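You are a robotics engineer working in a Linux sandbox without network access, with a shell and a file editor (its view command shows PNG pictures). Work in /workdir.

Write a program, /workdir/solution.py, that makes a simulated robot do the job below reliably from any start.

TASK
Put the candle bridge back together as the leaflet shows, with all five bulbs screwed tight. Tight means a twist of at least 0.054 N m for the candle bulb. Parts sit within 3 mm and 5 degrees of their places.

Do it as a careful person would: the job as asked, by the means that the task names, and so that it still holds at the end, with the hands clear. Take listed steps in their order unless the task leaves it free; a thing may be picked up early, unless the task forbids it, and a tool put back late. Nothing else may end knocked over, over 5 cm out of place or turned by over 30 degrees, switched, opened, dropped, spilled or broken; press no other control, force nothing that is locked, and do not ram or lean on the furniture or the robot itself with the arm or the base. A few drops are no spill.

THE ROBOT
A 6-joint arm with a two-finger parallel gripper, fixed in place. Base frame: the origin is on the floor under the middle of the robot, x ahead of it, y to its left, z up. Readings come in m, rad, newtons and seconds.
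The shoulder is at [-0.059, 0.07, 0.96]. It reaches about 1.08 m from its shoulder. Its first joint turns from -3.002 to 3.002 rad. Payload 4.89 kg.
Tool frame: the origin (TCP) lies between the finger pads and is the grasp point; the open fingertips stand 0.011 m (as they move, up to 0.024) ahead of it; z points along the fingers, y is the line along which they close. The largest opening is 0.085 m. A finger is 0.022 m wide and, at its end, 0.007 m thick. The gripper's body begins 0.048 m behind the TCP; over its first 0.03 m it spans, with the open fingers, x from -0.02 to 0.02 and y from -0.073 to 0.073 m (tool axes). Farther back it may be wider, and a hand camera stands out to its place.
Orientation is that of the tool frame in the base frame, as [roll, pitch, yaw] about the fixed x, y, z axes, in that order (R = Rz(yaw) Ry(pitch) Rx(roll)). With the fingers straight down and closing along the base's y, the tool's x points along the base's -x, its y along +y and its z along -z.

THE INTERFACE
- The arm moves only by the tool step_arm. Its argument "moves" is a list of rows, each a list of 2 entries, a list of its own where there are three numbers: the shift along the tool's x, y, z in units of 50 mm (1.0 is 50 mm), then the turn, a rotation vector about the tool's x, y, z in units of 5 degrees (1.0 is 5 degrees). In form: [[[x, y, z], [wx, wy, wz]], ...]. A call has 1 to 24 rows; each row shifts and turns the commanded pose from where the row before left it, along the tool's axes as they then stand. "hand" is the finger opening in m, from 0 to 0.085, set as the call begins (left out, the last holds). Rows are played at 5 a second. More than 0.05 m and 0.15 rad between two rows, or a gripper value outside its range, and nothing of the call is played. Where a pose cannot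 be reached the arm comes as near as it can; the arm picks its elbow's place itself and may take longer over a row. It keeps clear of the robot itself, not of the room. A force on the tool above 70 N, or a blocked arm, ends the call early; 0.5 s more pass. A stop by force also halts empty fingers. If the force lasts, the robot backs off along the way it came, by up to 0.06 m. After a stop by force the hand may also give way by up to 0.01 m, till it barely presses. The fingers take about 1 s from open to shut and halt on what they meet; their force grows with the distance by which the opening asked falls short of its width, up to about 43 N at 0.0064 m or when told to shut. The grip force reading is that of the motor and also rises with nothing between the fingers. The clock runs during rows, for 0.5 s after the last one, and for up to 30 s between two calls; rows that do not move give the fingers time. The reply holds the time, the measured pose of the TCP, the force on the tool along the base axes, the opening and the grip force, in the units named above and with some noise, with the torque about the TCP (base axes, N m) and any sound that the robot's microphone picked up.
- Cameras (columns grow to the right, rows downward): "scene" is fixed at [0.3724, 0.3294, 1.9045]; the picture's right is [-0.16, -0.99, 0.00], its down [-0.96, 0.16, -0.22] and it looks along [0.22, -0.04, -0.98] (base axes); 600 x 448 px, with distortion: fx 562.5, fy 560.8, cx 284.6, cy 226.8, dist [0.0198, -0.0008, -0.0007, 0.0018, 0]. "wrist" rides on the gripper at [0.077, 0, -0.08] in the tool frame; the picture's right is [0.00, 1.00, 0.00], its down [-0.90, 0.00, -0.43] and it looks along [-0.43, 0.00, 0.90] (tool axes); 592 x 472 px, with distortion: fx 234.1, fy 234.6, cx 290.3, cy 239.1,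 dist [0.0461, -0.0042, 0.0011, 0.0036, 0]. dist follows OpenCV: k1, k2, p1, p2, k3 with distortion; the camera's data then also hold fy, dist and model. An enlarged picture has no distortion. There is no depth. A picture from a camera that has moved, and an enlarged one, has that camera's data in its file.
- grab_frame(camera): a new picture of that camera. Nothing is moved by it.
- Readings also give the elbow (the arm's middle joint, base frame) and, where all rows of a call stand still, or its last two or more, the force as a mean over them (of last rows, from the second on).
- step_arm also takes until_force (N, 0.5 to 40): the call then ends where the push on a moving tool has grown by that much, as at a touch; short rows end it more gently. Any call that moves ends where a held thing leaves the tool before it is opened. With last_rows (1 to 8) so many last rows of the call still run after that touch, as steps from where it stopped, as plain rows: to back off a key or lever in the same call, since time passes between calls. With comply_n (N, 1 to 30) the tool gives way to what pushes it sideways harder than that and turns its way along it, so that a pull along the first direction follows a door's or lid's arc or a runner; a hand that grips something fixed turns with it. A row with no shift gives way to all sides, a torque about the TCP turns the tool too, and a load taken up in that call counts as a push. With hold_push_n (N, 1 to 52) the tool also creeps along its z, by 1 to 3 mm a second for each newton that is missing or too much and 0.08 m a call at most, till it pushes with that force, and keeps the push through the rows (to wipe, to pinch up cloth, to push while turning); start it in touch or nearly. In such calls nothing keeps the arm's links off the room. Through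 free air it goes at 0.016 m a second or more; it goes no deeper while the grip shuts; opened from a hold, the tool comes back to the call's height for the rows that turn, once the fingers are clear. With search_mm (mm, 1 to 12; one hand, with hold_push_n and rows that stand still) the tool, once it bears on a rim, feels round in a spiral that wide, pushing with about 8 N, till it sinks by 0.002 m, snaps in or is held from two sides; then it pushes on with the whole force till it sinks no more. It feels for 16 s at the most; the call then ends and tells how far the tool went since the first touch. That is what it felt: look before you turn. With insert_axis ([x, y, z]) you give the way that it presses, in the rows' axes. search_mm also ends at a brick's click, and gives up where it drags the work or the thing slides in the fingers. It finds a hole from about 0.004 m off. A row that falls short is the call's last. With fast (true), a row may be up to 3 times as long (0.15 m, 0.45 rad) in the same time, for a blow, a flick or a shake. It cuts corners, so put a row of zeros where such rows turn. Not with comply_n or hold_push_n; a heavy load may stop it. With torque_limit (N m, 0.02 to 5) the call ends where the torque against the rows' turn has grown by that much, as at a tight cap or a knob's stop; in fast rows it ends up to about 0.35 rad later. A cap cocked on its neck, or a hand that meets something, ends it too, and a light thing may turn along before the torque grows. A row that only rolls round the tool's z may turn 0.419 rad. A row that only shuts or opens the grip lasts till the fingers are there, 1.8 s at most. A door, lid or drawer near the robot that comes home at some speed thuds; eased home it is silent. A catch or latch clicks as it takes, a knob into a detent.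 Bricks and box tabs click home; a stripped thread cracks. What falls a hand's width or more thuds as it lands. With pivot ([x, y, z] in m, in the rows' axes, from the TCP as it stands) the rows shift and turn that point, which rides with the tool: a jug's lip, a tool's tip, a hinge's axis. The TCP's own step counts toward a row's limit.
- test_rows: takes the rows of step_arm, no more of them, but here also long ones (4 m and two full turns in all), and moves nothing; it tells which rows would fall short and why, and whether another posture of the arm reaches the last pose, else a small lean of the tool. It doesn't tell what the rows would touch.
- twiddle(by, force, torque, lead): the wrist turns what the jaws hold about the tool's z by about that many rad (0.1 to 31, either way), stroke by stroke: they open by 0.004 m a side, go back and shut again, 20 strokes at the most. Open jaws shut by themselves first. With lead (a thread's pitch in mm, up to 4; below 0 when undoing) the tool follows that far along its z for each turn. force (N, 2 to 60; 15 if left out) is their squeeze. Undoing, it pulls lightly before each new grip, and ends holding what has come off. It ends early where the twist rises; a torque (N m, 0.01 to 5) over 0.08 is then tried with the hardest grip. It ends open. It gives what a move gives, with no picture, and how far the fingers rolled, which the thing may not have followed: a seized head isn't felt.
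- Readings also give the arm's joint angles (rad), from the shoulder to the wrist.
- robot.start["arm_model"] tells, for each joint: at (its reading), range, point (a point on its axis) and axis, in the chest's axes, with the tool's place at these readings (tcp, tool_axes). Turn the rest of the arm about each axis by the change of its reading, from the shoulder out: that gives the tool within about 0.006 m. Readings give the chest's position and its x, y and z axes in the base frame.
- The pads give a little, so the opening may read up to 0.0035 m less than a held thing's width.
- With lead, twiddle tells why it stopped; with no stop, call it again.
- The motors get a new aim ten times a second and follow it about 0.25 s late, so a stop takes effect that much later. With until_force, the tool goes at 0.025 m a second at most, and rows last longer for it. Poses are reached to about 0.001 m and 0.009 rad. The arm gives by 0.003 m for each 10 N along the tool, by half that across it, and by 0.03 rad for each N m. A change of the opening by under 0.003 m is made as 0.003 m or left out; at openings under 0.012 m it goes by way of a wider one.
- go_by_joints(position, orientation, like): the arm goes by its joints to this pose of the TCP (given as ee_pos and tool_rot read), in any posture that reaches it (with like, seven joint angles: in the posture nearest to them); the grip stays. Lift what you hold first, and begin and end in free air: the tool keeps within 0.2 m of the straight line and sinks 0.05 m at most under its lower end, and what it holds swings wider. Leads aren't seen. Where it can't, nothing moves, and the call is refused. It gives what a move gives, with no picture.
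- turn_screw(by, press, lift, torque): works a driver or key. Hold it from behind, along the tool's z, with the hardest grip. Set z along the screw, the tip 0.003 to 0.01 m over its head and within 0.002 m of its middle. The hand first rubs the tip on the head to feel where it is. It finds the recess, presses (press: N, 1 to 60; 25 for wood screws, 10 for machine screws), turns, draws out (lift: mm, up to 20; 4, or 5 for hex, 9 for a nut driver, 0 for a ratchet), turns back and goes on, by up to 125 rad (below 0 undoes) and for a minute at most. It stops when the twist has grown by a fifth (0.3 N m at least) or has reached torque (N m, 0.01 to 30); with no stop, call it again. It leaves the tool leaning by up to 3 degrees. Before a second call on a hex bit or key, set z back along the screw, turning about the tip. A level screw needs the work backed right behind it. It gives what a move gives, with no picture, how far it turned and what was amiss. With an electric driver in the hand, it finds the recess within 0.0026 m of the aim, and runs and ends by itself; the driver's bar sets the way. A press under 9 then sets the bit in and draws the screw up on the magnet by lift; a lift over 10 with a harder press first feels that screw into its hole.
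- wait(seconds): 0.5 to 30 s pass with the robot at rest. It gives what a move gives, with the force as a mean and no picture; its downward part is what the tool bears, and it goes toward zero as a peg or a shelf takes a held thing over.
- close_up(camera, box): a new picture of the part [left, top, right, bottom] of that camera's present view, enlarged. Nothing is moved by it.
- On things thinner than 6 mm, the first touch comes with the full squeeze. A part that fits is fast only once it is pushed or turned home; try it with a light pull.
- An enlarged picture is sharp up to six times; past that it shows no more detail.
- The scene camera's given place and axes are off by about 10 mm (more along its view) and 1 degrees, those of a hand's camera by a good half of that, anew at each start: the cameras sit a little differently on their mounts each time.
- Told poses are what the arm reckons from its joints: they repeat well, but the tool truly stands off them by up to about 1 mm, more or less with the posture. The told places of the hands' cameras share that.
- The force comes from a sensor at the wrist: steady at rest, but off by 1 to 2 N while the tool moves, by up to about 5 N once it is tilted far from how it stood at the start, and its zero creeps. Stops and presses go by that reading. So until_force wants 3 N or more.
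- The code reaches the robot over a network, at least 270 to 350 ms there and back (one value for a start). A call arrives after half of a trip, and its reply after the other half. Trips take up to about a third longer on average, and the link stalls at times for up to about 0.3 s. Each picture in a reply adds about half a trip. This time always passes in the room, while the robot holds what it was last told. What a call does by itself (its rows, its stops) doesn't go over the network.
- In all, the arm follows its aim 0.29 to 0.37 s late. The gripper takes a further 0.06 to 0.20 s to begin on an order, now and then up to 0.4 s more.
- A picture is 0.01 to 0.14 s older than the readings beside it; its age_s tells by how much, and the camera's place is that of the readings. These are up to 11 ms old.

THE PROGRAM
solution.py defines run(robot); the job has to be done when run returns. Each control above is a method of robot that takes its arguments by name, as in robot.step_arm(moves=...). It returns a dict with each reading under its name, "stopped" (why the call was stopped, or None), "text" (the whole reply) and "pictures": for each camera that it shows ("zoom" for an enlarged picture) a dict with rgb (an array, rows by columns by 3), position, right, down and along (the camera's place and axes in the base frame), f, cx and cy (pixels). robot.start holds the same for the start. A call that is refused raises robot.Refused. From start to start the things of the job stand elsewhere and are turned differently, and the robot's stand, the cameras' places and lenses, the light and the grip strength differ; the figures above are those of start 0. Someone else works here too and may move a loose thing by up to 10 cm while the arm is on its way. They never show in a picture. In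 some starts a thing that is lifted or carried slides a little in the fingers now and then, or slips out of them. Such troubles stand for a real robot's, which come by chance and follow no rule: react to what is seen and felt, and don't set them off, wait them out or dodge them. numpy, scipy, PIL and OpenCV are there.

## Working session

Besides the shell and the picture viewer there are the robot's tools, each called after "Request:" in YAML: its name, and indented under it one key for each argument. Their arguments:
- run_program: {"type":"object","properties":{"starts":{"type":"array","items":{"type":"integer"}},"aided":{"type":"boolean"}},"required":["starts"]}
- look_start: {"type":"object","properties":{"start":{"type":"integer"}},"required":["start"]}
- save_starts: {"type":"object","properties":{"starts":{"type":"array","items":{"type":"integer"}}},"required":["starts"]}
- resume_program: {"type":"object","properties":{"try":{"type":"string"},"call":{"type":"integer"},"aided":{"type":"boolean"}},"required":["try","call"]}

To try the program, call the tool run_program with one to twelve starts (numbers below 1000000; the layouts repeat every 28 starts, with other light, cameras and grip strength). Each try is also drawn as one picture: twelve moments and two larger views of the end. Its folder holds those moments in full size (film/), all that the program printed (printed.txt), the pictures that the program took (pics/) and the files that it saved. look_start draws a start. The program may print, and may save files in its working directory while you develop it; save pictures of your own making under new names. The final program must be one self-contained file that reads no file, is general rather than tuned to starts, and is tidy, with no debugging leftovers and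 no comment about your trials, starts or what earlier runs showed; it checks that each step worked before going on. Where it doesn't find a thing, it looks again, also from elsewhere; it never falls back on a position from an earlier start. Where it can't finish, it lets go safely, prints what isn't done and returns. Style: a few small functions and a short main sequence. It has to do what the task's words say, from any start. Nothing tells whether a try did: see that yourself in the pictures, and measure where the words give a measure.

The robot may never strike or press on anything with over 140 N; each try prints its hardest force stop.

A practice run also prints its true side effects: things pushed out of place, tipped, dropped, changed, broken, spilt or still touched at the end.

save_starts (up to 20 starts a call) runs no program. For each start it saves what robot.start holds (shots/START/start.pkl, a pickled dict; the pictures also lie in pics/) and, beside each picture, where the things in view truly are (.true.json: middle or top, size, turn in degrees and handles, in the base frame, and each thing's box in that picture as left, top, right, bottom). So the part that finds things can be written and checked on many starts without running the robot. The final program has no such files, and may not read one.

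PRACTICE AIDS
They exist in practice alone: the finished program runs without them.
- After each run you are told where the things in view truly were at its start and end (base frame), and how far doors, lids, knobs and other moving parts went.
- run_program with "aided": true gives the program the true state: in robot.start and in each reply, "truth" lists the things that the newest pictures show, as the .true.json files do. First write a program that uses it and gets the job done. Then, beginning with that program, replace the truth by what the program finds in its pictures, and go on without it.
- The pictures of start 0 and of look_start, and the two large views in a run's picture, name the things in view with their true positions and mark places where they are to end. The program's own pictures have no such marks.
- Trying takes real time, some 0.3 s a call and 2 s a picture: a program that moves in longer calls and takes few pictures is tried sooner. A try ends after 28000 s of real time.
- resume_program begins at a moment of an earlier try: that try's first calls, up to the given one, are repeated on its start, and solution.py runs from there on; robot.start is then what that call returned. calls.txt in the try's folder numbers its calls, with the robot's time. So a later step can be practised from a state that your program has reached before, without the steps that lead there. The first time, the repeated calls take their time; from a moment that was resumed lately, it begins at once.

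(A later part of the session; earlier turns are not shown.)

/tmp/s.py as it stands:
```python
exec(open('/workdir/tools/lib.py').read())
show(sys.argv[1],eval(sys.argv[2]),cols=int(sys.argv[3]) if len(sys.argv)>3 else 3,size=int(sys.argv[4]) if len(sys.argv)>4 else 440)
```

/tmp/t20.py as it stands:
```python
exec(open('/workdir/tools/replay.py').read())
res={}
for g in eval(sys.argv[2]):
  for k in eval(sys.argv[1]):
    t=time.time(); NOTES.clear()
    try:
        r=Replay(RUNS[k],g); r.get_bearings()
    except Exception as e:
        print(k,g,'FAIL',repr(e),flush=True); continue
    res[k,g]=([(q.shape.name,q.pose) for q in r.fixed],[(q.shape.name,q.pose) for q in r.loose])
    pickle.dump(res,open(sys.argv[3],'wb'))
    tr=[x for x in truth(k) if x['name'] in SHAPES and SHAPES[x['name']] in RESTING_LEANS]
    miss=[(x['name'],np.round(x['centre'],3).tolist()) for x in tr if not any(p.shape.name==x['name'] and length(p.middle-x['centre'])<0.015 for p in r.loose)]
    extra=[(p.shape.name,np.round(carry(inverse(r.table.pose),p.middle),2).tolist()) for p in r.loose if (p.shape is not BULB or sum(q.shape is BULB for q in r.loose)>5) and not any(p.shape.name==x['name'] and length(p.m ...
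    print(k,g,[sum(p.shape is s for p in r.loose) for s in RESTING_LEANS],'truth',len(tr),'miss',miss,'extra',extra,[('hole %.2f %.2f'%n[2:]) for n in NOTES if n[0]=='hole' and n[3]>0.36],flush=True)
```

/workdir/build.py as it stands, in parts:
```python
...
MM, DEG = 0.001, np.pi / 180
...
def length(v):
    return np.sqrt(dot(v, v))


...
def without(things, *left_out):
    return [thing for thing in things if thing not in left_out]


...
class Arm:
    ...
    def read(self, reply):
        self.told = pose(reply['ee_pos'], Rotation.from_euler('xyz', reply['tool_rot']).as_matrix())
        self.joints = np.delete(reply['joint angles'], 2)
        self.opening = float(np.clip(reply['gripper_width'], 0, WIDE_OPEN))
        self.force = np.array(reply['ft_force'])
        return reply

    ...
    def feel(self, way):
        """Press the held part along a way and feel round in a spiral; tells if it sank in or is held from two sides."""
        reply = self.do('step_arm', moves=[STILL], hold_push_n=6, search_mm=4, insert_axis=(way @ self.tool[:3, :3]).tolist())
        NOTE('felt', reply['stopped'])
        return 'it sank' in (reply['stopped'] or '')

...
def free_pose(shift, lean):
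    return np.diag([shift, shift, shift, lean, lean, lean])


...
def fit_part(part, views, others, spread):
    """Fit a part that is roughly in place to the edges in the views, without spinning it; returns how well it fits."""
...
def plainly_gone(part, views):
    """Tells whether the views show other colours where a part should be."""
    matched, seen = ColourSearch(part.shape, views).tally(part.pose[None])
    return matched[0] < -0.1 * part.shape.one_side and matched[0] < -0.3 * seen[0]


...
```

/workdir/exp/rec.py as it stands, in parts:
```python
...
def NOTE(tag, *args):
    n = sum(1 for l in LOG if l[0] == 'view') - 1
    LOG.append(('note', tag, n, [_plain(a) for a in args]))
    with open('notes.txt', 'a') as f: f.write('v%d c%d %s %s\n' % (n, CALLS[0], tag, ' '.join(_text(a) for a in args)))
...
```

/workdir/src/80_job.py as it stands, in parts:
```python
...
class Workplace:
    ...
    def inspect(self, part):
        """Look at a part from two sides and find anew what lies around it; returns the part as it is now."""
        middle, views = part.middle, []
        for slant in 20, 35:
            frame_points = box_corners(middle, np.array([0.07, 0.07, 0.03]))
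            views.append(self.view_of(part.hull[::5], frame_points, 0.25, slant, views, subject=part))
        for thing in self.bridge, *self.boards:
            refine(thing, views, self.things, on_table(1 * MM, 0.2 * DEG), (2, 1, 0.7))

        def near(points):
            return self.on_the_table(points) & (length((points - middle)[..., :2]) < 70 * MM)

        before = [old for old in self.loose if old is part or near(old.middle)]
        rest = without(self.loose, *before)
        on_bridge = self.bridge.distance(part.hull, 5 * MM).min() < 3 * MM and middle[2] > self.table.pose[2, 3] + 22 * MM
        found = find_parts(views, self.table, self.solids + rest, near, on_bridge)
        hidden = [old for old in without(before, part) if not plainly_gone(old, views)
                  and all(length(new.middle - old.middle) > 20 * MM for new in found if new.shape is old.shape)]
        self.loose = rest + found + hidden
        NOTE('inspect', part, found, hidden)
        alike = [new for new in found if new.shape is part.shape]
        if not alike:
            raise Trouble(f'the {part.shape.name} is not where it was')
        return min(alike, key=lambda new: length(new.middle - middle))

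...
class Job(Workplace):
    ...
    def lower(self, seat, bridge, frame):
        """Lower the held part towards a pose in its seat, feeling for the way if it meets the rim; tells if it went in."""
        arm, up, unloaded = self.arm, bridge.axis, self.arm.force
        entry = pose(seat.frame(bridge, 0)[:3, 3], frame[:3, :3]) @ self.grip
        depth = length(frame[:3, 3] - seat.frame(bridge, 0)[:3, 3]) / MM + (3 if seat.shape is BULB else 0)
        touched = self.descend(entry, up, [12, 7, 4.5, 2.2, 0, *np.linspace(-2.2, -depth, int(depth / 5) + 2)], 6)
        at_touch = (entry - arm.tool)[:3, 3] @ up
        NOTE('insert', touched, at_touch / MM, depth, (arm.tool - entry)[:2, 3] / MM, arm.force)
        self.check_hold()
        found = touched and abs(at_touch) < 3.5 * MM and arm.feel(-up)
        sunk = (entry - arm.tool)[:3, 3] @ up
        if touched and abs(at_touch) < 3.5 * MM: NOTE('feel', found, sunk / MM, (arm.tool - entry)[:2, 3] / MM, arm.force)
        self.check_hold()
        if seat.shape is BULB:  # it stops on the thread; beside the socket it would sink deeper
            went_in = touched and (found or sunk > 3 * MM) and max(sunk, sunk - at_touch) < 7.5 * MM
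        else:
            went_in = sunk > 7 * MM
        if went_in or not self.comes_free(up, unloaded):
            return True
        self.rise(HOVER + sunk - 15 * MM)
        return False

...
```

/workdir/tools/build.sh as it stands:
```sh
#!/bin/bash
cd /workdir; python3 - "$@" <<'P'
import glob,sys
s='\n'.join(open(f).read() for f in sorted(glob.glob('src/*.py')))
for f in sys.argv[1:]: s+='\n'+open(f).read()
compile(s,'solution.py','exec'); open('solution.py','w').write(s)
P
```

View /tmp/a.png

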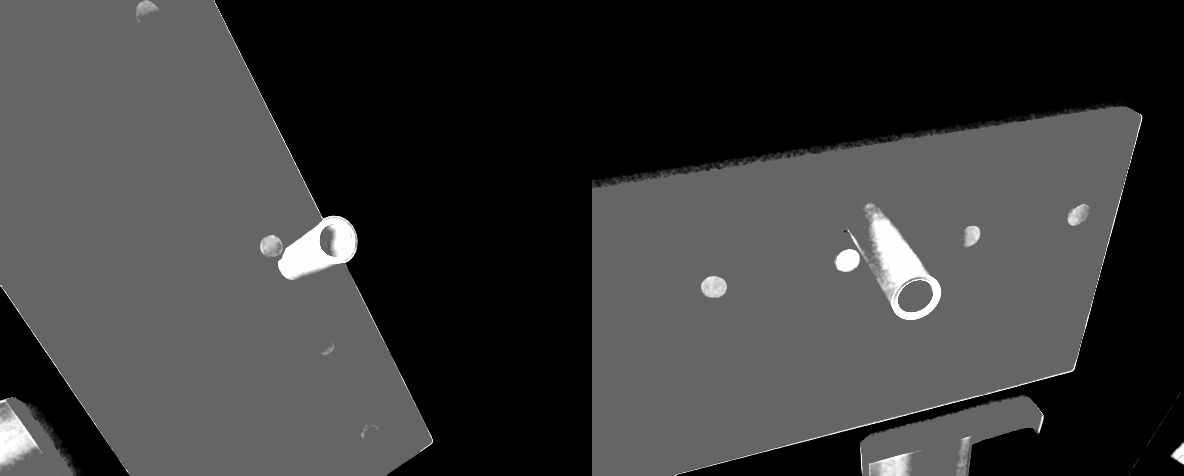

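```bash
cd /workdir && python3 - <<'E'
def sub(p,a,b):
    s=open(p).read(); assert s.count(a)==1,(p,a,s.count(a)); open(p,'w').write(s.replace(a,b))
p='src/80_job.py'
sub(p,"""        hidden = [old for old in without(before, part) if not plainly_gone(old, views)
                  and all(length(new.middle - old.middle) > 20 * MM for new in found if new.shape is old.shape)]
        self.loose = rest + found + hidden
        NOTE('inspect', part, found, hidden)
""","""        unseen = [old for old in before if not plainly_gone(old, views)
                  and all(length(new.middle - old.middle) > 20 * MM for new in found if new.shape is old.shape)]
        if part in unseen and fit_part(part, views, self.things, free_pose(2 * MM, 3 * DEG)) > 0.7:
            found.append(part)
        self.loose = rest + found + without(unseen, part)
        NOTE('inspect', part, found, unseen)
""")
sub(p,"""        found = touched and abs(at_touch) < 3.5 * MM and arm.feel(-up)""","""        found = touched and -4 * MM < at_touch < 3 * MM and arm.feel(-up)""")
sub(p,"""        if touched and abs(at_touch) < 3.5 * MM: NOTE(""","""        if touched and -4 * MM < at_touch < 3 * MM: NOTE(""")
E
tools/build.sh exp/rec.py; grep -h " insert " runs/041*/notes.txt | grep " 8.00 " | grep FORCE | awk '{print $9}' | sort -n | tr '\n' ' '
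```

```text
1.51 2.10 3.32 3.33 3.50 3.78 3.82 3.94 4.03 4.03 4.09 4.30 4.41 4.50 4.54 4.57 4.68 4.71 4.77 4.88 
```

Request:
run_program:
  starts: [110,111,102,98,107,47,88,96]

```text
start 110: the program ran to its end; ended at 1852 s after 527 calls; force stops 0; side effects: none; picture: runs/042_start110/film.png
truly, at the start (base frame, m): candle bridge middle [0.605, 0.13, 0.821], turned -90.0 degrees; drip ring middle [0.769, 0.278, 0.746], turned -14.0 degrees; candle sleeve middle [0.482, 0.532, 0.77], turned -54.0 degrees; drip ring middle [0.641, 0.34, 0.756], turned 58.0 degrees; candle sleeve middle [0.436, 0.297, 0.749], turned 178.0 degrees; drip ring middle [0.711, 0.199, 0.746], turned -130.0 degrees; candle sleeve middle [0.731, 0.469, 0.77], turned 147.0 degrees; drip ring middle [0.454, 0.218, 0.746], turned -24.0 degrees; candle sleeve middle [0.397, 0.477, 0.77], turned -16.0 degrees; drip ring middle [0.367, 0.286, 0.746], turned -19.0 degrees; candle sleeve middle [0.745, 0.52, 0.77], turned 54.0 degrees; fir tree middle [0.437, 0.004, 0.777], turned 134.0 degrees; toadstool middle [0.379, -0.217, 0.768], turned 178.0 degrees; fir tree middle [0.506, 0.131, 0.777], turned -128.0 degrees; candle bulb middle [0.446, -0.066, 0.748], turned -45.0 degrees; candle bulb middle [0.55, -0.068, 0.748], turned -33.0 degrees
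truly, at the end (base frame, m): candle bridge middle [0.605, 0.131, 0.821], turned -90.0 degrees; drip ring middle [0.635, -0.01, 0.791], turned 17.0 degrees; candle sleeve middle [0.634, 0.271, 0.819], turned -59.0 degrees; drip ring middle [0.635, 0.13, 0.845], turned 39.0 degrees; candle sleeve middle [0.635, 0.131, 0.873], turned 84.0 degrees; drip ring middle [0.635, 0.06, 0.818], turned 168.0 degrees; candle sleeve middle [0.635, 0.201, 0.846], turned 148.0 degrees; drip ring middle [0.635, 0.201, 0.818], turned -40.0 degrees; candle sleeve middle [0.635, -0.01, 0.819], turned -16.0 degrees; drip ring middle [0.634, 0.271, 0.791], turned 59.0 degrees; candle sleeve middle [0.635, 0.06, 0.846], turned 51.0 degrees; fir tree middle [0.572, 0.236, 0.785], turned -56.0 degrees; toadstool middle [0.573, 0.13, 0.776], turned -19.0 degrees; fir tree middle [0.573, 0.026, 0.785], turned -63.0 degrees; candle bulb middle [0.635, 0.201, 0.891], turned 152.0 degrees; candle bulb middle [0.635, 0.131, 0.918], turned 119.0 degrees
drip ring at +0 mm: the drip ring is not in its seat
drip ring at +0 mm: no drip ring is in view
the candle bridge is together and its bulbs are tight
real 1694 cpu 117 calls 527

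start 111: the program ran to its end; ended at 1710 s after 461 calls; force stops 0; side effects: none; picture: runs/042_start111/film.png
truly, at the start (base frame, m): candle bridge middle [0.655, 0.28, 0.821], turned -90.0 degrees; drip ring middle [0.583, 0.722, 0.746], turned -59.0 degrees; candle sleeve middle [0.502, 0.277, 0.77], turned -30.0 degrees; drip ring middle [0.526, 0.344, 0.746], turned 79.0 degrees; candle sleeve middle [0.77, 0.63, 0.77], turned -44.0 degrees; drip ring middle [0.763, 0.412, 0.746], turned -66.0 degrees; candle sleeve middle [0.791, 0.346, 0.77], turned 9.0 degrees; drip ring middle [0.575, 0.527, 0.758], turned -106.0 degrees; candle sleeve middle [0.448, 0.597, 0.77], turned 41.0 degrees; drip ring middle [0.819, 0.512, 0.746], turned 35.0 degrees; candle sleeve middle [0.527, 0.471, 0.77], turned -74.0 degrees; fir tree middle [0.711, -0.101, 0.755], turned 165.0 degrees; toadstool middle [0.522, 0.196, 0.768], turned 93.0 degrees; fir tree middle [0.792, 0.153, 0.777], turned -159.0 degrees; candle bulb middle [0.547, 0.257, 0.748], turned 110.0 degrees; candle bulb middle [0.75, 0.301, 0.748], turned 132.0 degrees
truly, at the end (base frame, m): candle bridge middle [0.655, 0.28, 0.821], turned -90.0 degrees; drip ring middle [0.684, 0.35, 0.818], turned -146.0 degrees; candle sleeve middle [0.686, 0.14, 0.819], turned -34.0 degrees; drip ring middle [0.684, 0.42, 0.791], turned 76.0 degrees; candle sleeve middle [0.685, 0.21, 0.846], turned -50.0 degrees; drip ring middle [0.685, 0.21, 0.818], turned -148.0 degrees; candle sleeve middle [0.684, 0.42, 0.819], turned 10.0 degrees; drip ring middle [0.685, 0.28, 0.845], turned -116.0 degrees; candle sleeve middle [0.685, 0.28, 0.873], turned 35.0 degrees; drip ring middle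 [0.685, 0.14, 0.791], turned 5.0 degrees; candle sleeve middle [0.685, 0.35, 0.846], turned -68.0 degrees; fir tree middle [0.624, 0.175, 0.785], turned -136.0 degrees; toadstool middle [0.623, 0.28, 0.776], turned 2.0 degrees; fir tree middle [0.622, 0.385, 0.785], turned -39.0 degrees; candle bulb middle [0.686, 0.14, 0.864], turned -66.0 degrees; candle bulb middle [0.684, 0.35, 0.891], turned 149.0 degrees
the candle bridge is together and its bulbs are tight
real 1502 cpu 63 calls 461

start 102: the program ran to its end; ended at 1551 s after 405 calls; force stops 0; side effects: none; picture: runs/042_start102/film.png
truly, at the start (base frame, m): candle bridge middle [0.658, 0.276, 0.821], turned -91.0 degrees; drip ring middle [0.742, 0.492, 0.755], turned 155.0 degrees; candle sleeve middle [0.781, 0.556, 0.77], turned -31.0 degrees; drip ring middle [0.531, 0.3, 0.746], turned -173.0 degrees; candle sleeve middle [0.607, 0.708, 0.77], turned -90.0 degrees; drip ring middle [0.547, 0.379, 0.746], turned 87.0 degrees; candle sleeve middle [0.623, 0.514, 0.782], turned -10.0 degrees; drip ring middle [0.749, 0.731, 0.746], turned 149.0 degrees; candle sleeve middle [0.576, 0.557, 0.782], turned 163.0 degrees; drip ring middle [0.743, 0.622, 0.758], turned -152.0 degrees; candle sleeve middle [0.438, 0.5, 0.77], turned -63.0 degrees; fir tree middle [0.498, -0.117, 0.764], turned 173.0 degrees; toadstool middle [0.451, 0.111, 0.768], turned 125.0 degrees; fir tree middle [0.878, -0.035, 0.777], turned -166.0 degrees; candle bulb middle [0.46, 0.293, 0.748], turned 149.0 degrees; candle bulb middle [0.558, 0.11, 0.748], turned 63.0 degrees
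truly, at the end (base frame, m): candle bridge middle [0.657, 0.276, 0.821], turned -91.0 degrees; drip ring middle [0.685, 0.205, 0.818], turned -57.0 degrees; candle sleeve middle [0.689, 0.415, 0.819], turned -35.0 degrees; drip ring middle [0.688, 0.345, 0.818], turned -171.0 degrees; candle sleeve middle [0.685, 0.205, 0.846], turned -85.0 degrees; drip ring middle [0.684, 0.136, 0.791], turned 142.0 degrees; candle sleeve middle [0.684, 0.135, 0.819], turned -16.0 degrees; drip ring middle [0.689, 0.415, 0.791], turned 51.0 degrees; candle sleeve middle [0.687, 0.275, 0.873], turned 153.0 degrees; drip ring middle [0.686, 0.275, 0.845], turned -134.0 degrees; candle sleeve middle [0.688, 0.345, 0.846], turned -66.0 degrees; fir tree middle [0.623, 0.172, 0.785], turned -141.0 degrees; toadstool middle [0.624, 0.276, 0.776], turned -109.0 degrees; fir tree middle [0.626, 0.382, 0.785], turned -57.0 degrees; candle bulb middle [0.684, 0.135, 0.864], turned -58.0 degrees; candle bulb middle [0.685, 0.205, 0.891], turned -157.0 degrees
the candle bridge is together and its bulbs are tight
real 1420 cpu 51 calls 405

start 98: the program ran to its end; ended at 1611 s after 424 calls; force stops 0; side effects: none; picture: runs/042_start98/film.png
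truly, at the start (base frame, m): candle bridge middle [0.698, 0.278, 0.821], turned -92.0 degrees; drip ring middle [0.557, 0.156, 0.746], turned -173.0 degrees; candle sleeve middle [0.597, 0.701, 0.77], turned 32.0 degrees; drip ring middle [0.513, 0.434, 0.746], turned -74.0 degrees; candle sleeve middle [0.839, 0.486, 0.749], turned 5.0 degrees; drip ring middle [0.772, 0.652, 0.758], turned 53.0 degrees; candle sleeve middle [0.544, 0.67, 0.782], turned -79.0 degrees; drip ring middle [0.837, 0.357, 0.746], turned 175.0 degrees; candle sleeve middle [0.778, 0.577, 0.782], turned 160.0 degrees; drip ring middle [0.699, 0.573, 0.758], turned 85.0 degrees; candle sleeve middle [0.863, 0.549, 0.77], turned 93.0 degrees; fir tree middle [0.479, 0.223, 0.777], turned 164.0 degrees; toadstool middle [0.827, -0.007, 0.768], turned 104.0 degrees; fir tree middle [0.494, 0.052, 0.777], turned -138.0 degrees; candle bulb middle [0.618, 0.354, 0.747], turned -117.0 degrees; candle bulb middle [0.476, -0.02, 0.748], turned 101.0 degrees
truly, at the end (base frame, m): candle bridge middle [0.698, 0.278, 0.821], turned -92.0 degrees; drip ring middle [0.733, 0.417, 0.791], turned -152.0 degrees; candle sleeve middle [0.731, 0.347, 0.846], turned 31.0 degrees; drip ring middle [0.73, 0.347, 0.818], turned 14.0 degrees; candle sleeve middle [0.725, 0.207, 0.846], turned 64.0 degrees; drip ring middle [0.728, 0.277, 0.845], turned 52.0 degrees; candle sleeve middle [0.727, 0.277, 0.873], turned -80.0 degrees; drip ring middle [0.722, 0.137, 0.791], turned 158.0 degrees; candle sleeve middle [0.723, 0.137, 0.819], turned 138.0 degrees; drip ring middle [0.725, 0.207, 0.818], turned 156.0 degrees; candle sleeve middle [0.733, 0.417, 0.819], turned 95.0 degrees; fir tree middle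 [0.67, 0.384, 0.785], turned 9.0 degrees; toadstool middle [0.665, 0.279, 0.776], turned 172.0 degrees; fir tree middle [0.661, 0.175, 0.785], turned -134.0 degrees; candle bulb middle [0.73, 0.347, 0.891], turned -33.0 degrees; candle bulb middle [0.722, 0.137, 0.864], turned -70.0 degrees
the candle bridge is together and its bulbs are tight
real 1486 cpu 60 calls 424

start 107: the program ran to its end; ended at 1749 s after 470 calls; force stops 0; side effects: none; picture: runs/042_start107/film.png
truly, at the start (base frame, m): candle bridge middle [0.512, 0.277, 0.821], turned 73.0 degrees; drip ring middle [0.674, 0.712, 0.746], turned 141.0 degrees; candle sleeve middle [0.462, 0.69, 0.749], turned -7.0 degrees; drip ring middle [0.46, 0.522, 0.758], turned 159.0 degrees; candle sleeve middle [0.655, 0.643, 0.782], turned 150.0 degrees; drip ring middle [0.396, 0.516, 0.75], turned 18.0 degrees; candle sleeve middle [0.736, 0.54, 0.77], turned -157.0 degrees; drip ring middle [0.765, 0.456, 0.746], turned 130.0 degrees; candle sleeve middle [0.638, 0.498, 0.782], turned 163.0 degrees; drip ring middle [0.83, 0.61, 0.746], turned -141.0 degrees; candle sleeve middle [0.727, 0.359, 0.77], turned -116.0 degrees; fir tree middle [0.383, 0.047, 0.777], turned -95.0 degrees; toadstool middle [0.713, 0.144, 0.768], turned -133.0 degrees; fir tree middle [0.391, -0.012, 0.777], turned -10.0 degrees; candle bulb middle [0.501, 0.079, 0.748], turned -16.0 degrees; candle bulb middle [0.722, -0.023, 0.748], turned 148.0 degrees
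truly, at the end (base frame, m): candle bridge middle [0.511, 0.277, 0.821], turned 73.0 degrees; drip ring middle [0.463, 0.219, 0.818], turned 151.0 degrees; candle sleeve middle [0.482, 0.286, 0.873], turned 27.0 degrees; drip ring middle [0.503, 0.353, 0.818], turned 117.0 degrees; candle sleeve middle [0.503, 0.353, 0.846], turned 150.0 degrees; drip ring middle [0.483, 0.286, 0.845], turned -4.0 degrees; candle sleeve middle [0.442, 0.152, 0.819], turned -154.0 degrees; drip ring middle [0.442, 0.152, 0.791], turned -161.0 degrees; candle sleeve middle [0.523, 0.42, 0.819], turned 162.0 degrees; drip ring middle [0.524, 0.42, 0.791], turned -130.0 degrees; candle sleeve middle [0.463, 0.219, 0.846], turned -113.0 degrees; fir tree middle [0.511, 0.167, 0.785], turned -153.0 degrees; toadstool middle [0.542, 0.268, 0.776], turned 56.0 degrees; fir tree middle [0.572, 0.368, 0.785], turned -47.0 degrees; candle bulb middle [0.483, 0.286, 0.918], turned 13.0 degrees; candle bulb middle [0.523, 0.42, 0.864], turned 106.0 degrees
candle bulb at +0 mm: stopped in row 6: the held thing left the tool; the commanded pose is now the measured one
candle bulb at +0 mm: the candle bulb has slipped out of the fingers
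the candle bridge is together and its bulbs are tight
real 1569 cpu 68 calls 470

start 47: the program ran to its end; ended at 1147 s after 414 calls; force stops 0; side effects: none; picture: runs/042_start47/film.png
truly, at the start (base frame, m): candle bridge middle [0.649, 0.185, 0.821], turned -88.0 degrees; drip ring middle [0.774, 0.318, 0.746], turned -115.0 degrees; candle sleeve middle [0.435, 0.552, 0.77], turned -25.0 degrees; drip ring middle [0.508, 0.271, 0.746], turned 128.0 degrees; candle sleeve middle [0.423, 0.295, 0.77], turned -98.0 degrees; drip ring middle [0.496, 0.353, 0.746], turned -153.0 degrees; candle sleeve middle [0.769, 0.488, 0.77], turned 118.0 degrees; drip ring middle [0.766, 0.134, 0.746], turned 47.0 degrees; candle sleeve middle [0.565, 0.587, 0.77], turned -71.0 degrees; drip ring middle [0.855, 0.52, 0.746], turned 175.0 degrees; candle sleeve middle [0.731, 0.562, 0.77], turned 35.0 degrees; fir tree middle [0.452, 0.006, 0.777], turned 3.0 degrees; toadstool middle [0.493, 0.181, 0.768], turned 27.0 degrees; fir tree middle [0.534, 0.114, 0.777], turned -17.0 degrees; candle bulb middle [0.553, -0.026, 0.748], turned -175.0 degrees; candle bulb middle [0.769, -0.202, 0.748], turned -165.0 degrees
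truly, at the end (base frame, m): candle bridge middle [0.649, 0.185, 0.821], turned -88.0 degrees; drip ring middle [0.675, 0.257, 0.818], turned -112.0 degrees; candle sleeve middle [0.684, 0.047, 0.819], turned 12.0 degrees; drip ring middle [0.672, 0.326, 0.791], turned 129.0 degrees; candle sleeve middle [0.673, 0.326, 0.819], turned -97.0 degrees; drip ring middle [0.679, 0.186, 0.845], turned -145.0 degrees; candle sleeve middle [0.682, 0.117, 0.846], turned 128.0 degrees; drip ring middle [0.681, 0.117, 0.818], turned 23.0 degrees; candle sleeve middle [0.676, 0.256, 0.846], turned -69.0 degrees; drip ring middle [0.685, 0.047, 0.791], turned 129.0 degrees; candle sleeve middle [0.731, 0.562, 0.77], turned 35.0 degrees; fir tree middle [0.452, 0.006, 0.777], turned 3.0 degrees; toadstool middle [0.493, 0.181, 0.768], turned 27.0 degrees; fir tree middle [0.534, 0.114, 0.777], turned -17.0 degrees; candle bulb middle [0.553, -0.026, 0.748], turned -175.0 degrees; candle bulb middle [0.769, -0.202, 0.748], turned -165.0 degrees
candle sleeve at +140 mm: the candle sleeve is not where it was
candle sleeve at +140 mm: no candle sleeve is in view
candle sleeve at -70 mm: no candle sleeve is in view
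candle sleeve at +70 mm: no candle sleeve is in view
candle sleeve at +0 mm: no candle sleeve is in view
candle sleeve at +0 mm: no candle sleeve is in view
candle sleeve at +0 mm: no candle sleeve is in view
candle sleeve at +0 mm: no candle sleeve is in view
candle sleeve at +0 mm: no candle sleeve is in view
candle sleeve at +0 mm: no candle sleeve is in view
giving up on the candle sleeve at +0 mm
not done: candle sleeve at +0 mm, candle bulb at -140 mm, candle bulb at +140 mm, candle bulb at -70 mm, candle bulb at +70 mm, candle bulb at +0 mm, fir tree at -105 mm, fir tree at +105 mm, toadstool at +0 mm
real 819 cpu 182 calls 414

start 88: the program ran to its end; ended at 1580 s after 448 calls; force stops 0; side effects: none; picture: runs/042_start88/film.png
truly, at the start (base frame, m): candle bridge middle [0.657, 0.16, 0.821], turned -91.0 degrees; drip ring middle [0.436, 0.169, 0.746], turned 137.0 degrees; candle sleeve middle [0.553, 0.422, 0.782], turned -138.0 degrees; drip ring middle [0.532, 0.231, 0.746], turned 98.0 degrees; candle sleeve middle [0.513, 0.437, 0.782], turned -129.0 degrees; drip ring middle [0.603, 0.603, 0.746], turned 168.0 degrees; candle sleeve middle [0.566, 0.301, 0.77], turned -56.0 degrees; drip ring middle [0.502, 0.589, 0.746], turned -57.0 degrees; candle sleeve middle [0.629, 0.368, 0.77], turned 28.0 degrees; drip ring middle [0.713, 0.588, 0.746], turned 149.0 degrees; candle sleeve middle [0.503, 0.361, 0.77], turned 10.0 degrees; fir tree middle [0.465, -0.165, 0.777], turned 107.0 degrees; toadstool middle [0.552, -0.002, 0.768], turned 118.0 degrees; fir tree middle [0.554, 0.067, 0.777], turned -31.0 degrees; candle bulb middle [0.427, 0.055, 0.748], turned 159.0 degrees; candle bulb middle [0.421, 0.008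, 0.748], turned -34.0 degrees
truly, at the end (base frame, m): candle bridge middle [0.656, 0.16, 0.821], turned -91.0 degrees; drip ring middle [0.683, 0.019, 0.791], turned 178.0 degrees; candle sleeve middle [0.684, 0.09, 0.846], turned -142.0 degrees; drip ring middle [0.688, 0.299, 0.791], turned 90.0 degrees; candle sleeve middle [0.685, 0.159, 0.873], turned -155.0 degrees; drip ring middle [0.687, 0.229, 0.818], turned 122.0 degrees; candle sleeve middle [0.683, 0.019, 0.819], turned -63.0 degrees; drip ring middle [0.684, 0.089, 0.818], turned 21.0 degrees; candle sleeve middle [0.688, 0.299, 0.819], turned 25.0 degrees; drip ring middle [0.685, 0.159, 0.845], turned 118.0 degrees; candle sleeve middle [0.687, 0.229, 0.846], turned 5.0 degrees; fir tree middle [0.621, 0.056, 0.785], turned -73.0 degrees; toadstool middle [0.623, 0.16, 0.776], turned -113.0 degrees; fir tree middle [0.625, 0.266, 0.785], turned -80.0 degrees; candle bulb middle [0.684, 0.09, 0.891], turned -40.0 degrees; candle bulb middle [0.687, 0.23, 0.891], turned 151.0 degrees
looking again: a board is not in view
the candle bridge is together and its bulbs are tight
real 1444 cpu 74 calls 448

start 96: the program ran to its end; ended at 1720 s after 472 calls; force stops 0; side effects: none; picture: runs/042_start96/film.png
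truly, at the start (base frame, m): candle bridge middle [0.661, 0.184, 0.821], turned -106.0 degrees; drip ring middle [0.785, 0.556, 0.753], turned -18.0 degrees; candle sleeve middle [0.658, 0.531, 0.782], turned 168.0 degrees; drip ring middle [0.688, 0.461, 0.758], turned 87.0 degrees; candle sleeve middle [0.858, 0.303, 0.77], turned 158.0 degrees; drip ring middle [0.829, 0.359, 0.746], turned -126.0 degrees; candle sleeve middle [0.817, 0.492, 0.782], turned 84.0 degrees; drip ring middle [0.57, 0.607, 0.746], turned -81.0 degrees; candle sleeve middle [0.517, 0.42, 0.77], turned -103.0 degrees; drip ring middle [0.82, 0.223, 0.746], turned 71.0 degrees; candle sleeve middle [0.898, 0.539, 0.77], turned 55.0 degrees; fir tree middle [0.827, 0.141, 0.777], turned -15.0 degrees; toadstool middle [0.524, -0.151, 0.768], turned 59.0 degrees; fir tree middle [0.902, -0.066, 0.777], turned -96.0 degrees; candle bulb middle [0.824, -0.008, 0.748], turned -92.0 degrees; candle bulb middle [0.743, -0.022, 0.748], turned 166.0 degrees
truly, at the end (base frame, m): candle bridge middle [0.66, 0.183, 0.821], turned -106.0 degrees; drip ring middle [0.669, 0.108, 0.818], turned -28.0 degrees; candle sleeve middle [0.67, 0.108, 0.846], turned 171.0 degrees; drip ring middle [0.707, 0.242, 0.818], turned 51.0 degrees; candle sleeve middle [0.688, 0.175, 0.873], turned 158.0 degrees; drip ring middle [0.688, 0.175, 0.845], turned -131.0 degrees; candle sleeve middle [0.708, 0.242, 0.846], turned 71.0 degrees; drip ring middle [0.65, 0.041, 0.791], turned -69.0 degrees; candle sleeve middle [0.65, 0.04, 0.819], turned -99.0 degrees; drip ring middle [0.727, 0.31, 0.791], turned 114.0 degrees; candle sleeve middle [0.727, 0.309, 0.819], turned 40.0 degrees; fir tree middle [0.658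, 0.293, 0.785], turned 92.0 degrees; toadstool middle [0.629, 0.192, 0.776], turned 127.0 degrees; fir tree middle [0.6, 0.092, 0.785], turned -155.0 degrees; candle bulb middle [0.708, 0.243, 0.891], turned 145.0 degrees; candle bulb middle [0.689, 0.175, 0.918], turned 116.0 degrees
drip ring at -70 mm: the fingers did not get hold of the drip ring
drip ring at +0 mm: the drip ring is not where it was
drip ring at +0 mm: no drip ring is in view
the candle bridge is together and its bulbs are tight
real 1597 cpu 76 calls 472
```

```bash
cd /workdir; grep -E " (survey|inspect|PRINT) " runs/042_start47/notes.txt | cut -c1-330 | head -40; python3 /tmp/s.py 042_start47 "[3,9,10,11,12,13]" 3 560
```

```text
v16 c37 inspect <ring [509 270 746] t0> [<ring [509 270 746] t0>] []
v22 c54 inspect <ring [857 519 746] t1> [<ring [856 519 747] t0>] []
v28 c72 inspect <ring [775 317 746] t0> [<ring [775 317 747] t0>] []
v34 c90 inspect <ring [766 133 746] t1> [<ring [766 133 746] t1>] []
v42 c110 inspect <ring [497 352 745] t1> [<ring [497 352 747] t0> <sleeve [494 421 739] t81>] []
v48 c128 inspect <sleeve [423 295 770] t0> [<sleeve [424 295 771] t0>] []
v54 c145 inspect <sleeve [494 421 739] t81> [] []
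v54 c145 PRINT candle sleeve at +140 mm: the candle sleeve is not where it was
v54 c145 PRINT candle sleeve at +140 mm: no candle sleeve is in view
v62 c161 survey False [<tree [534 114 778] t1> <tree [451   5 777] t1> <toadstool [493 181 768] t1> <sleeve [435 551 769] t0> <bulb [553 -27 748] t89> <bulb [769 -57 748] t90> <bulb [ 769 -204  748] t90> <bulb [481 130 748] t90> <bulb [ 455 -162  748] t90>]
v67 c170 inspect <sleeve [435 551 769] t0> [<sleeve [436 551 770] t0>] []
v71 c185 PRINT candle sleeve at -70 mm: no candle sleeve is in view
v79 c201 survey False [<tree [534 114 778] t1> <tree [451   5 777] t0> <toadstool [494 180 769] t0> <sleeve [566 586 770] t0> <bulb [553 -27 748] t90> <bulb [481 131 748] t89> <bulb [769 -57 749] t90> <bulb [ 769 -204  748] t90> <bulb [ 455 -161  748] t90>]
v84 c210 inspect <sleeve [566 586 770] t0> [<sleeve [566 586 771] t0>] []
v88 c223 PRINT candle sleeve at +70 mm: no candle sleeve is in view
v96 c239 survey False [<tree [534 113 778] t0> <tree [451   5 778] t1> <toadstool [494 180 768] t0> <sleeve [770 486 770] t0> <bulb [553 -27 748] t90> <bulb [482 130 748] t89> <bulb [768 -57 749] t89> <bulb [ 769 -204  748] t90> <bulb [ 455 -162  748] t90>]
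v101 c248 inspect <sleeve [770 486 770] t0> [<sleeve [770 487 770] t0>] []
v105 c261 PRINT candle sleeve at +0 mm: no candle sleeve is in view
v113 c277 survey False [<tree [534 114 778] t1> <tree [451   5 777] t0> <toadstool [494 181 768] t0> <bulb [553 -27 749] t90> <bulb [769 -57 749] t90> <bulb [481 131 748] t90> <bulb [ 769 -204  749] t89> <bulb [ 455 -162  747] t89>]
v116 c282 PRINT candle sleeve at +0 mm: no candle sleeve is in view
v130 c310 survey True [<tree [534 113 778] t0> <tree [452   5 777] t0> <toadstool [494 180 768] t0> <bulb [554 -27 748] t89> <bulb [769 -57 748] t90> <bulb [ 769 -204  749] t89> <bulb [482 131 748] t90> <bulb [ 456 -161  747] t90>]
v133 c315 PRINT candle sleeve at +0 mm: no candle sleeve is in view
v147 c343 survey True [<tree [535 113 778] t0> <tree [452   5 778] t0> <toadstool [494 180 768] t0> <bulb [769 -57 748] t90> <bulb [482 130 748] t90> <bulb [554 -27 748] t89> <bulb [ 769 -204  749] t89> <bulb [ 456 -161  748] t90>]
v150 c348 PRINT candle sleeve at +0 mm: no candle sleeve is in view
v164 c376 survey True [<tree [535 113 778] t0> <tree [452   5 778] t0> <toadstool [494 180 768] t0> <bulb [554 -27 748] t89> <bulb [769 -57 748] t90> <bulb [ 769 -203  748] t89> <bulb [482 130 748] t90> <bulb [ 456 -162  748] t89>]
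v167 c381 PRINT candle sleeve at +0 mm: no candle sleeve is in view
v181 c409 survey True [<tree [534 113 778] t0> <tree [452   5 777] t0> <toadstool [494 181 769] t0> <bulb [553 -27 748] t90> <bulb [769 -57 748] t89> <bulb [482 131 748] t90> <bulb [ 769 -204  749] t89> <bulb [ 456 -162  748] t90>]
v184 c414 PRINT candle sleeve at +0 mm: no candle sleeve is in view
v184 c414 PRINT giving up on the candle sleeve at +0 mm
v184 c414 PRINT not done: candle sleeve at +0 mm, candle bulb at -140 mm, candle bulb at +140 mm, candle bulb at -70 mm, candle bulb at +70 mm, candle bulb at +0 mm, fir tree a
```

View /tmp/a.png

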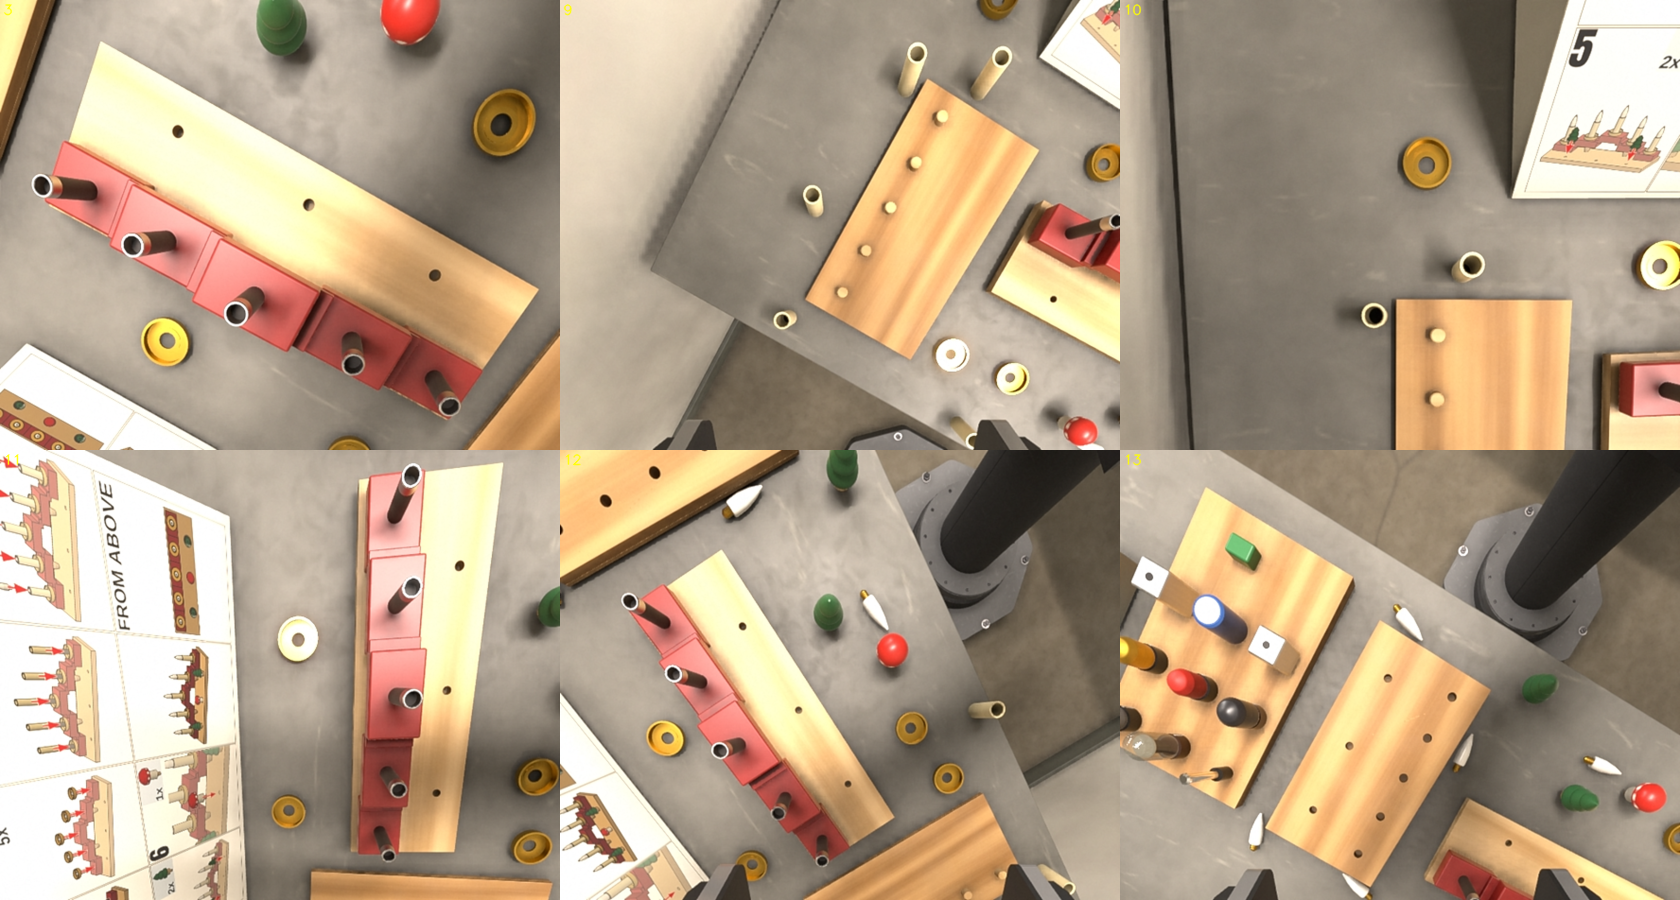

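```bash
cd /workdir && wc -l src/*.py && ls tools exp runs | head -100 && cat /tmp/i1.py && cat /tmp/all20.sh
```

```text
   104 src/10_base.py
   224 src/20_shapes.py
   224 src/30_arm.py
   128 src/40_view.py
   173 src/50_fit.py
   100 src/60_scene.py
   130 src/65_parts.py
    78 src/70_plan.py
   347 src/75_grasp.py
   605 src/80_job.py
  2113 total
exp:
base.py
e1.py
e10.py
e11.py
e12.py
e13.py
e14.py
e15.py
e16.py
e17.py
e18.py
e19.py
e2.py
e3.py
e4.py
e5.py
e6.py
e7.py
e8.py
e9.py
kin.py
rec.py
state.py

runs:
002_start1
004_start0
005_start0
006_start0
007_start0
008_start0
009_start0
010_start4
011_start0
011_start1
011_start10
011_start11
011_start2
011_start3
011_start4
011_start5
011_start6
011_start7
011_start8
011_start9
012_start12
012_start13
012_start14
012_start15
012_start16
012_start17
012_start18
012_start19
012_start20
012_start21
012_start22
012_start23
013_start24
013_start25
013_start26
013_start27
014_start0
014_start10
014_start20
014_start23
015_start0
015_start10
016_start0
017_start0
017_start1
017_start21
017_start9
018_start0
018_start21
018_start23
018_start9
019_start0
020_start0
020_start10
020_start2
020_start20
021_start2
021_start4
022_start2
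022_start4
023_start1
023_start10
023_start20
023_start9
024_start11
024_start16
024_start20
024_start3
025_start20
026_start20
027_start20
028_start30
028_start32
028_start33
exec(open('/workdir/tools/lib.py').read())
V=load_some('041_start97',[71,72]); s=V[1].snap; T=things_of(s); L=things_of(s,'loose'); table=T[5]; solids=T[:5]+T[7:]
part=min(L,key=lambda p:length(p.middle-[0.668,0.569,0.783])); rest=without(L,part)
near=lambda p: length((p-part.middle)[...,:2])<70*MM
_l=likeliest
def likeliest(search,seeds,spread,table,others):
    m,p=_l(search,seeds,spread,table,others)
    if p.shape is SLEEVE: print('   ',p.shape.name,'%.2f'%m,'%.2f'%search.share(p),(p.middle-part.middle)/MM,angle(p.axis,UP)/DEG)
    return m,p
for k in range(3):
    print([(p.shape.name,p.middle) for p in find_parts(V,table,solids+rest,near)])
S=ColourSearch(SLEEVE,V); print(S.tally(part.pose[None]),SLEEVE.one_side,S.share(part))
print(fit_part(Thing(SLEEVE,part.pose),V,solids,on_table(3*MM,7*DEG)+free_pose(0.3*MM,0.5*DEG)))
sheet([np.uint8(127*(1+v.colour('cream')))[...,None].repeat(3,2) for v in V],2)
export OMP_NUM_THREADS=1; python3 /tmp/t20.py "[k for k in range(14)]" "[$1]" /tmp/lay2a$1.pkl > /tmp/t20a.out 2>&1 & python3 /tmp/t20.py "[k for k in range(14,28) if k!=19]" "[$1]" /tmp/lay2b$1.pkl > /tmp/t20b.out 2>&1; wait; cat /tmp/t20a.out /tmp/t20b.out | sed 's/candle //g; s/drip //g' | grep -v "\[5, 2, 1, 5, 5\] truth 15 miss \[\] extra \[\] \[\]"
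```

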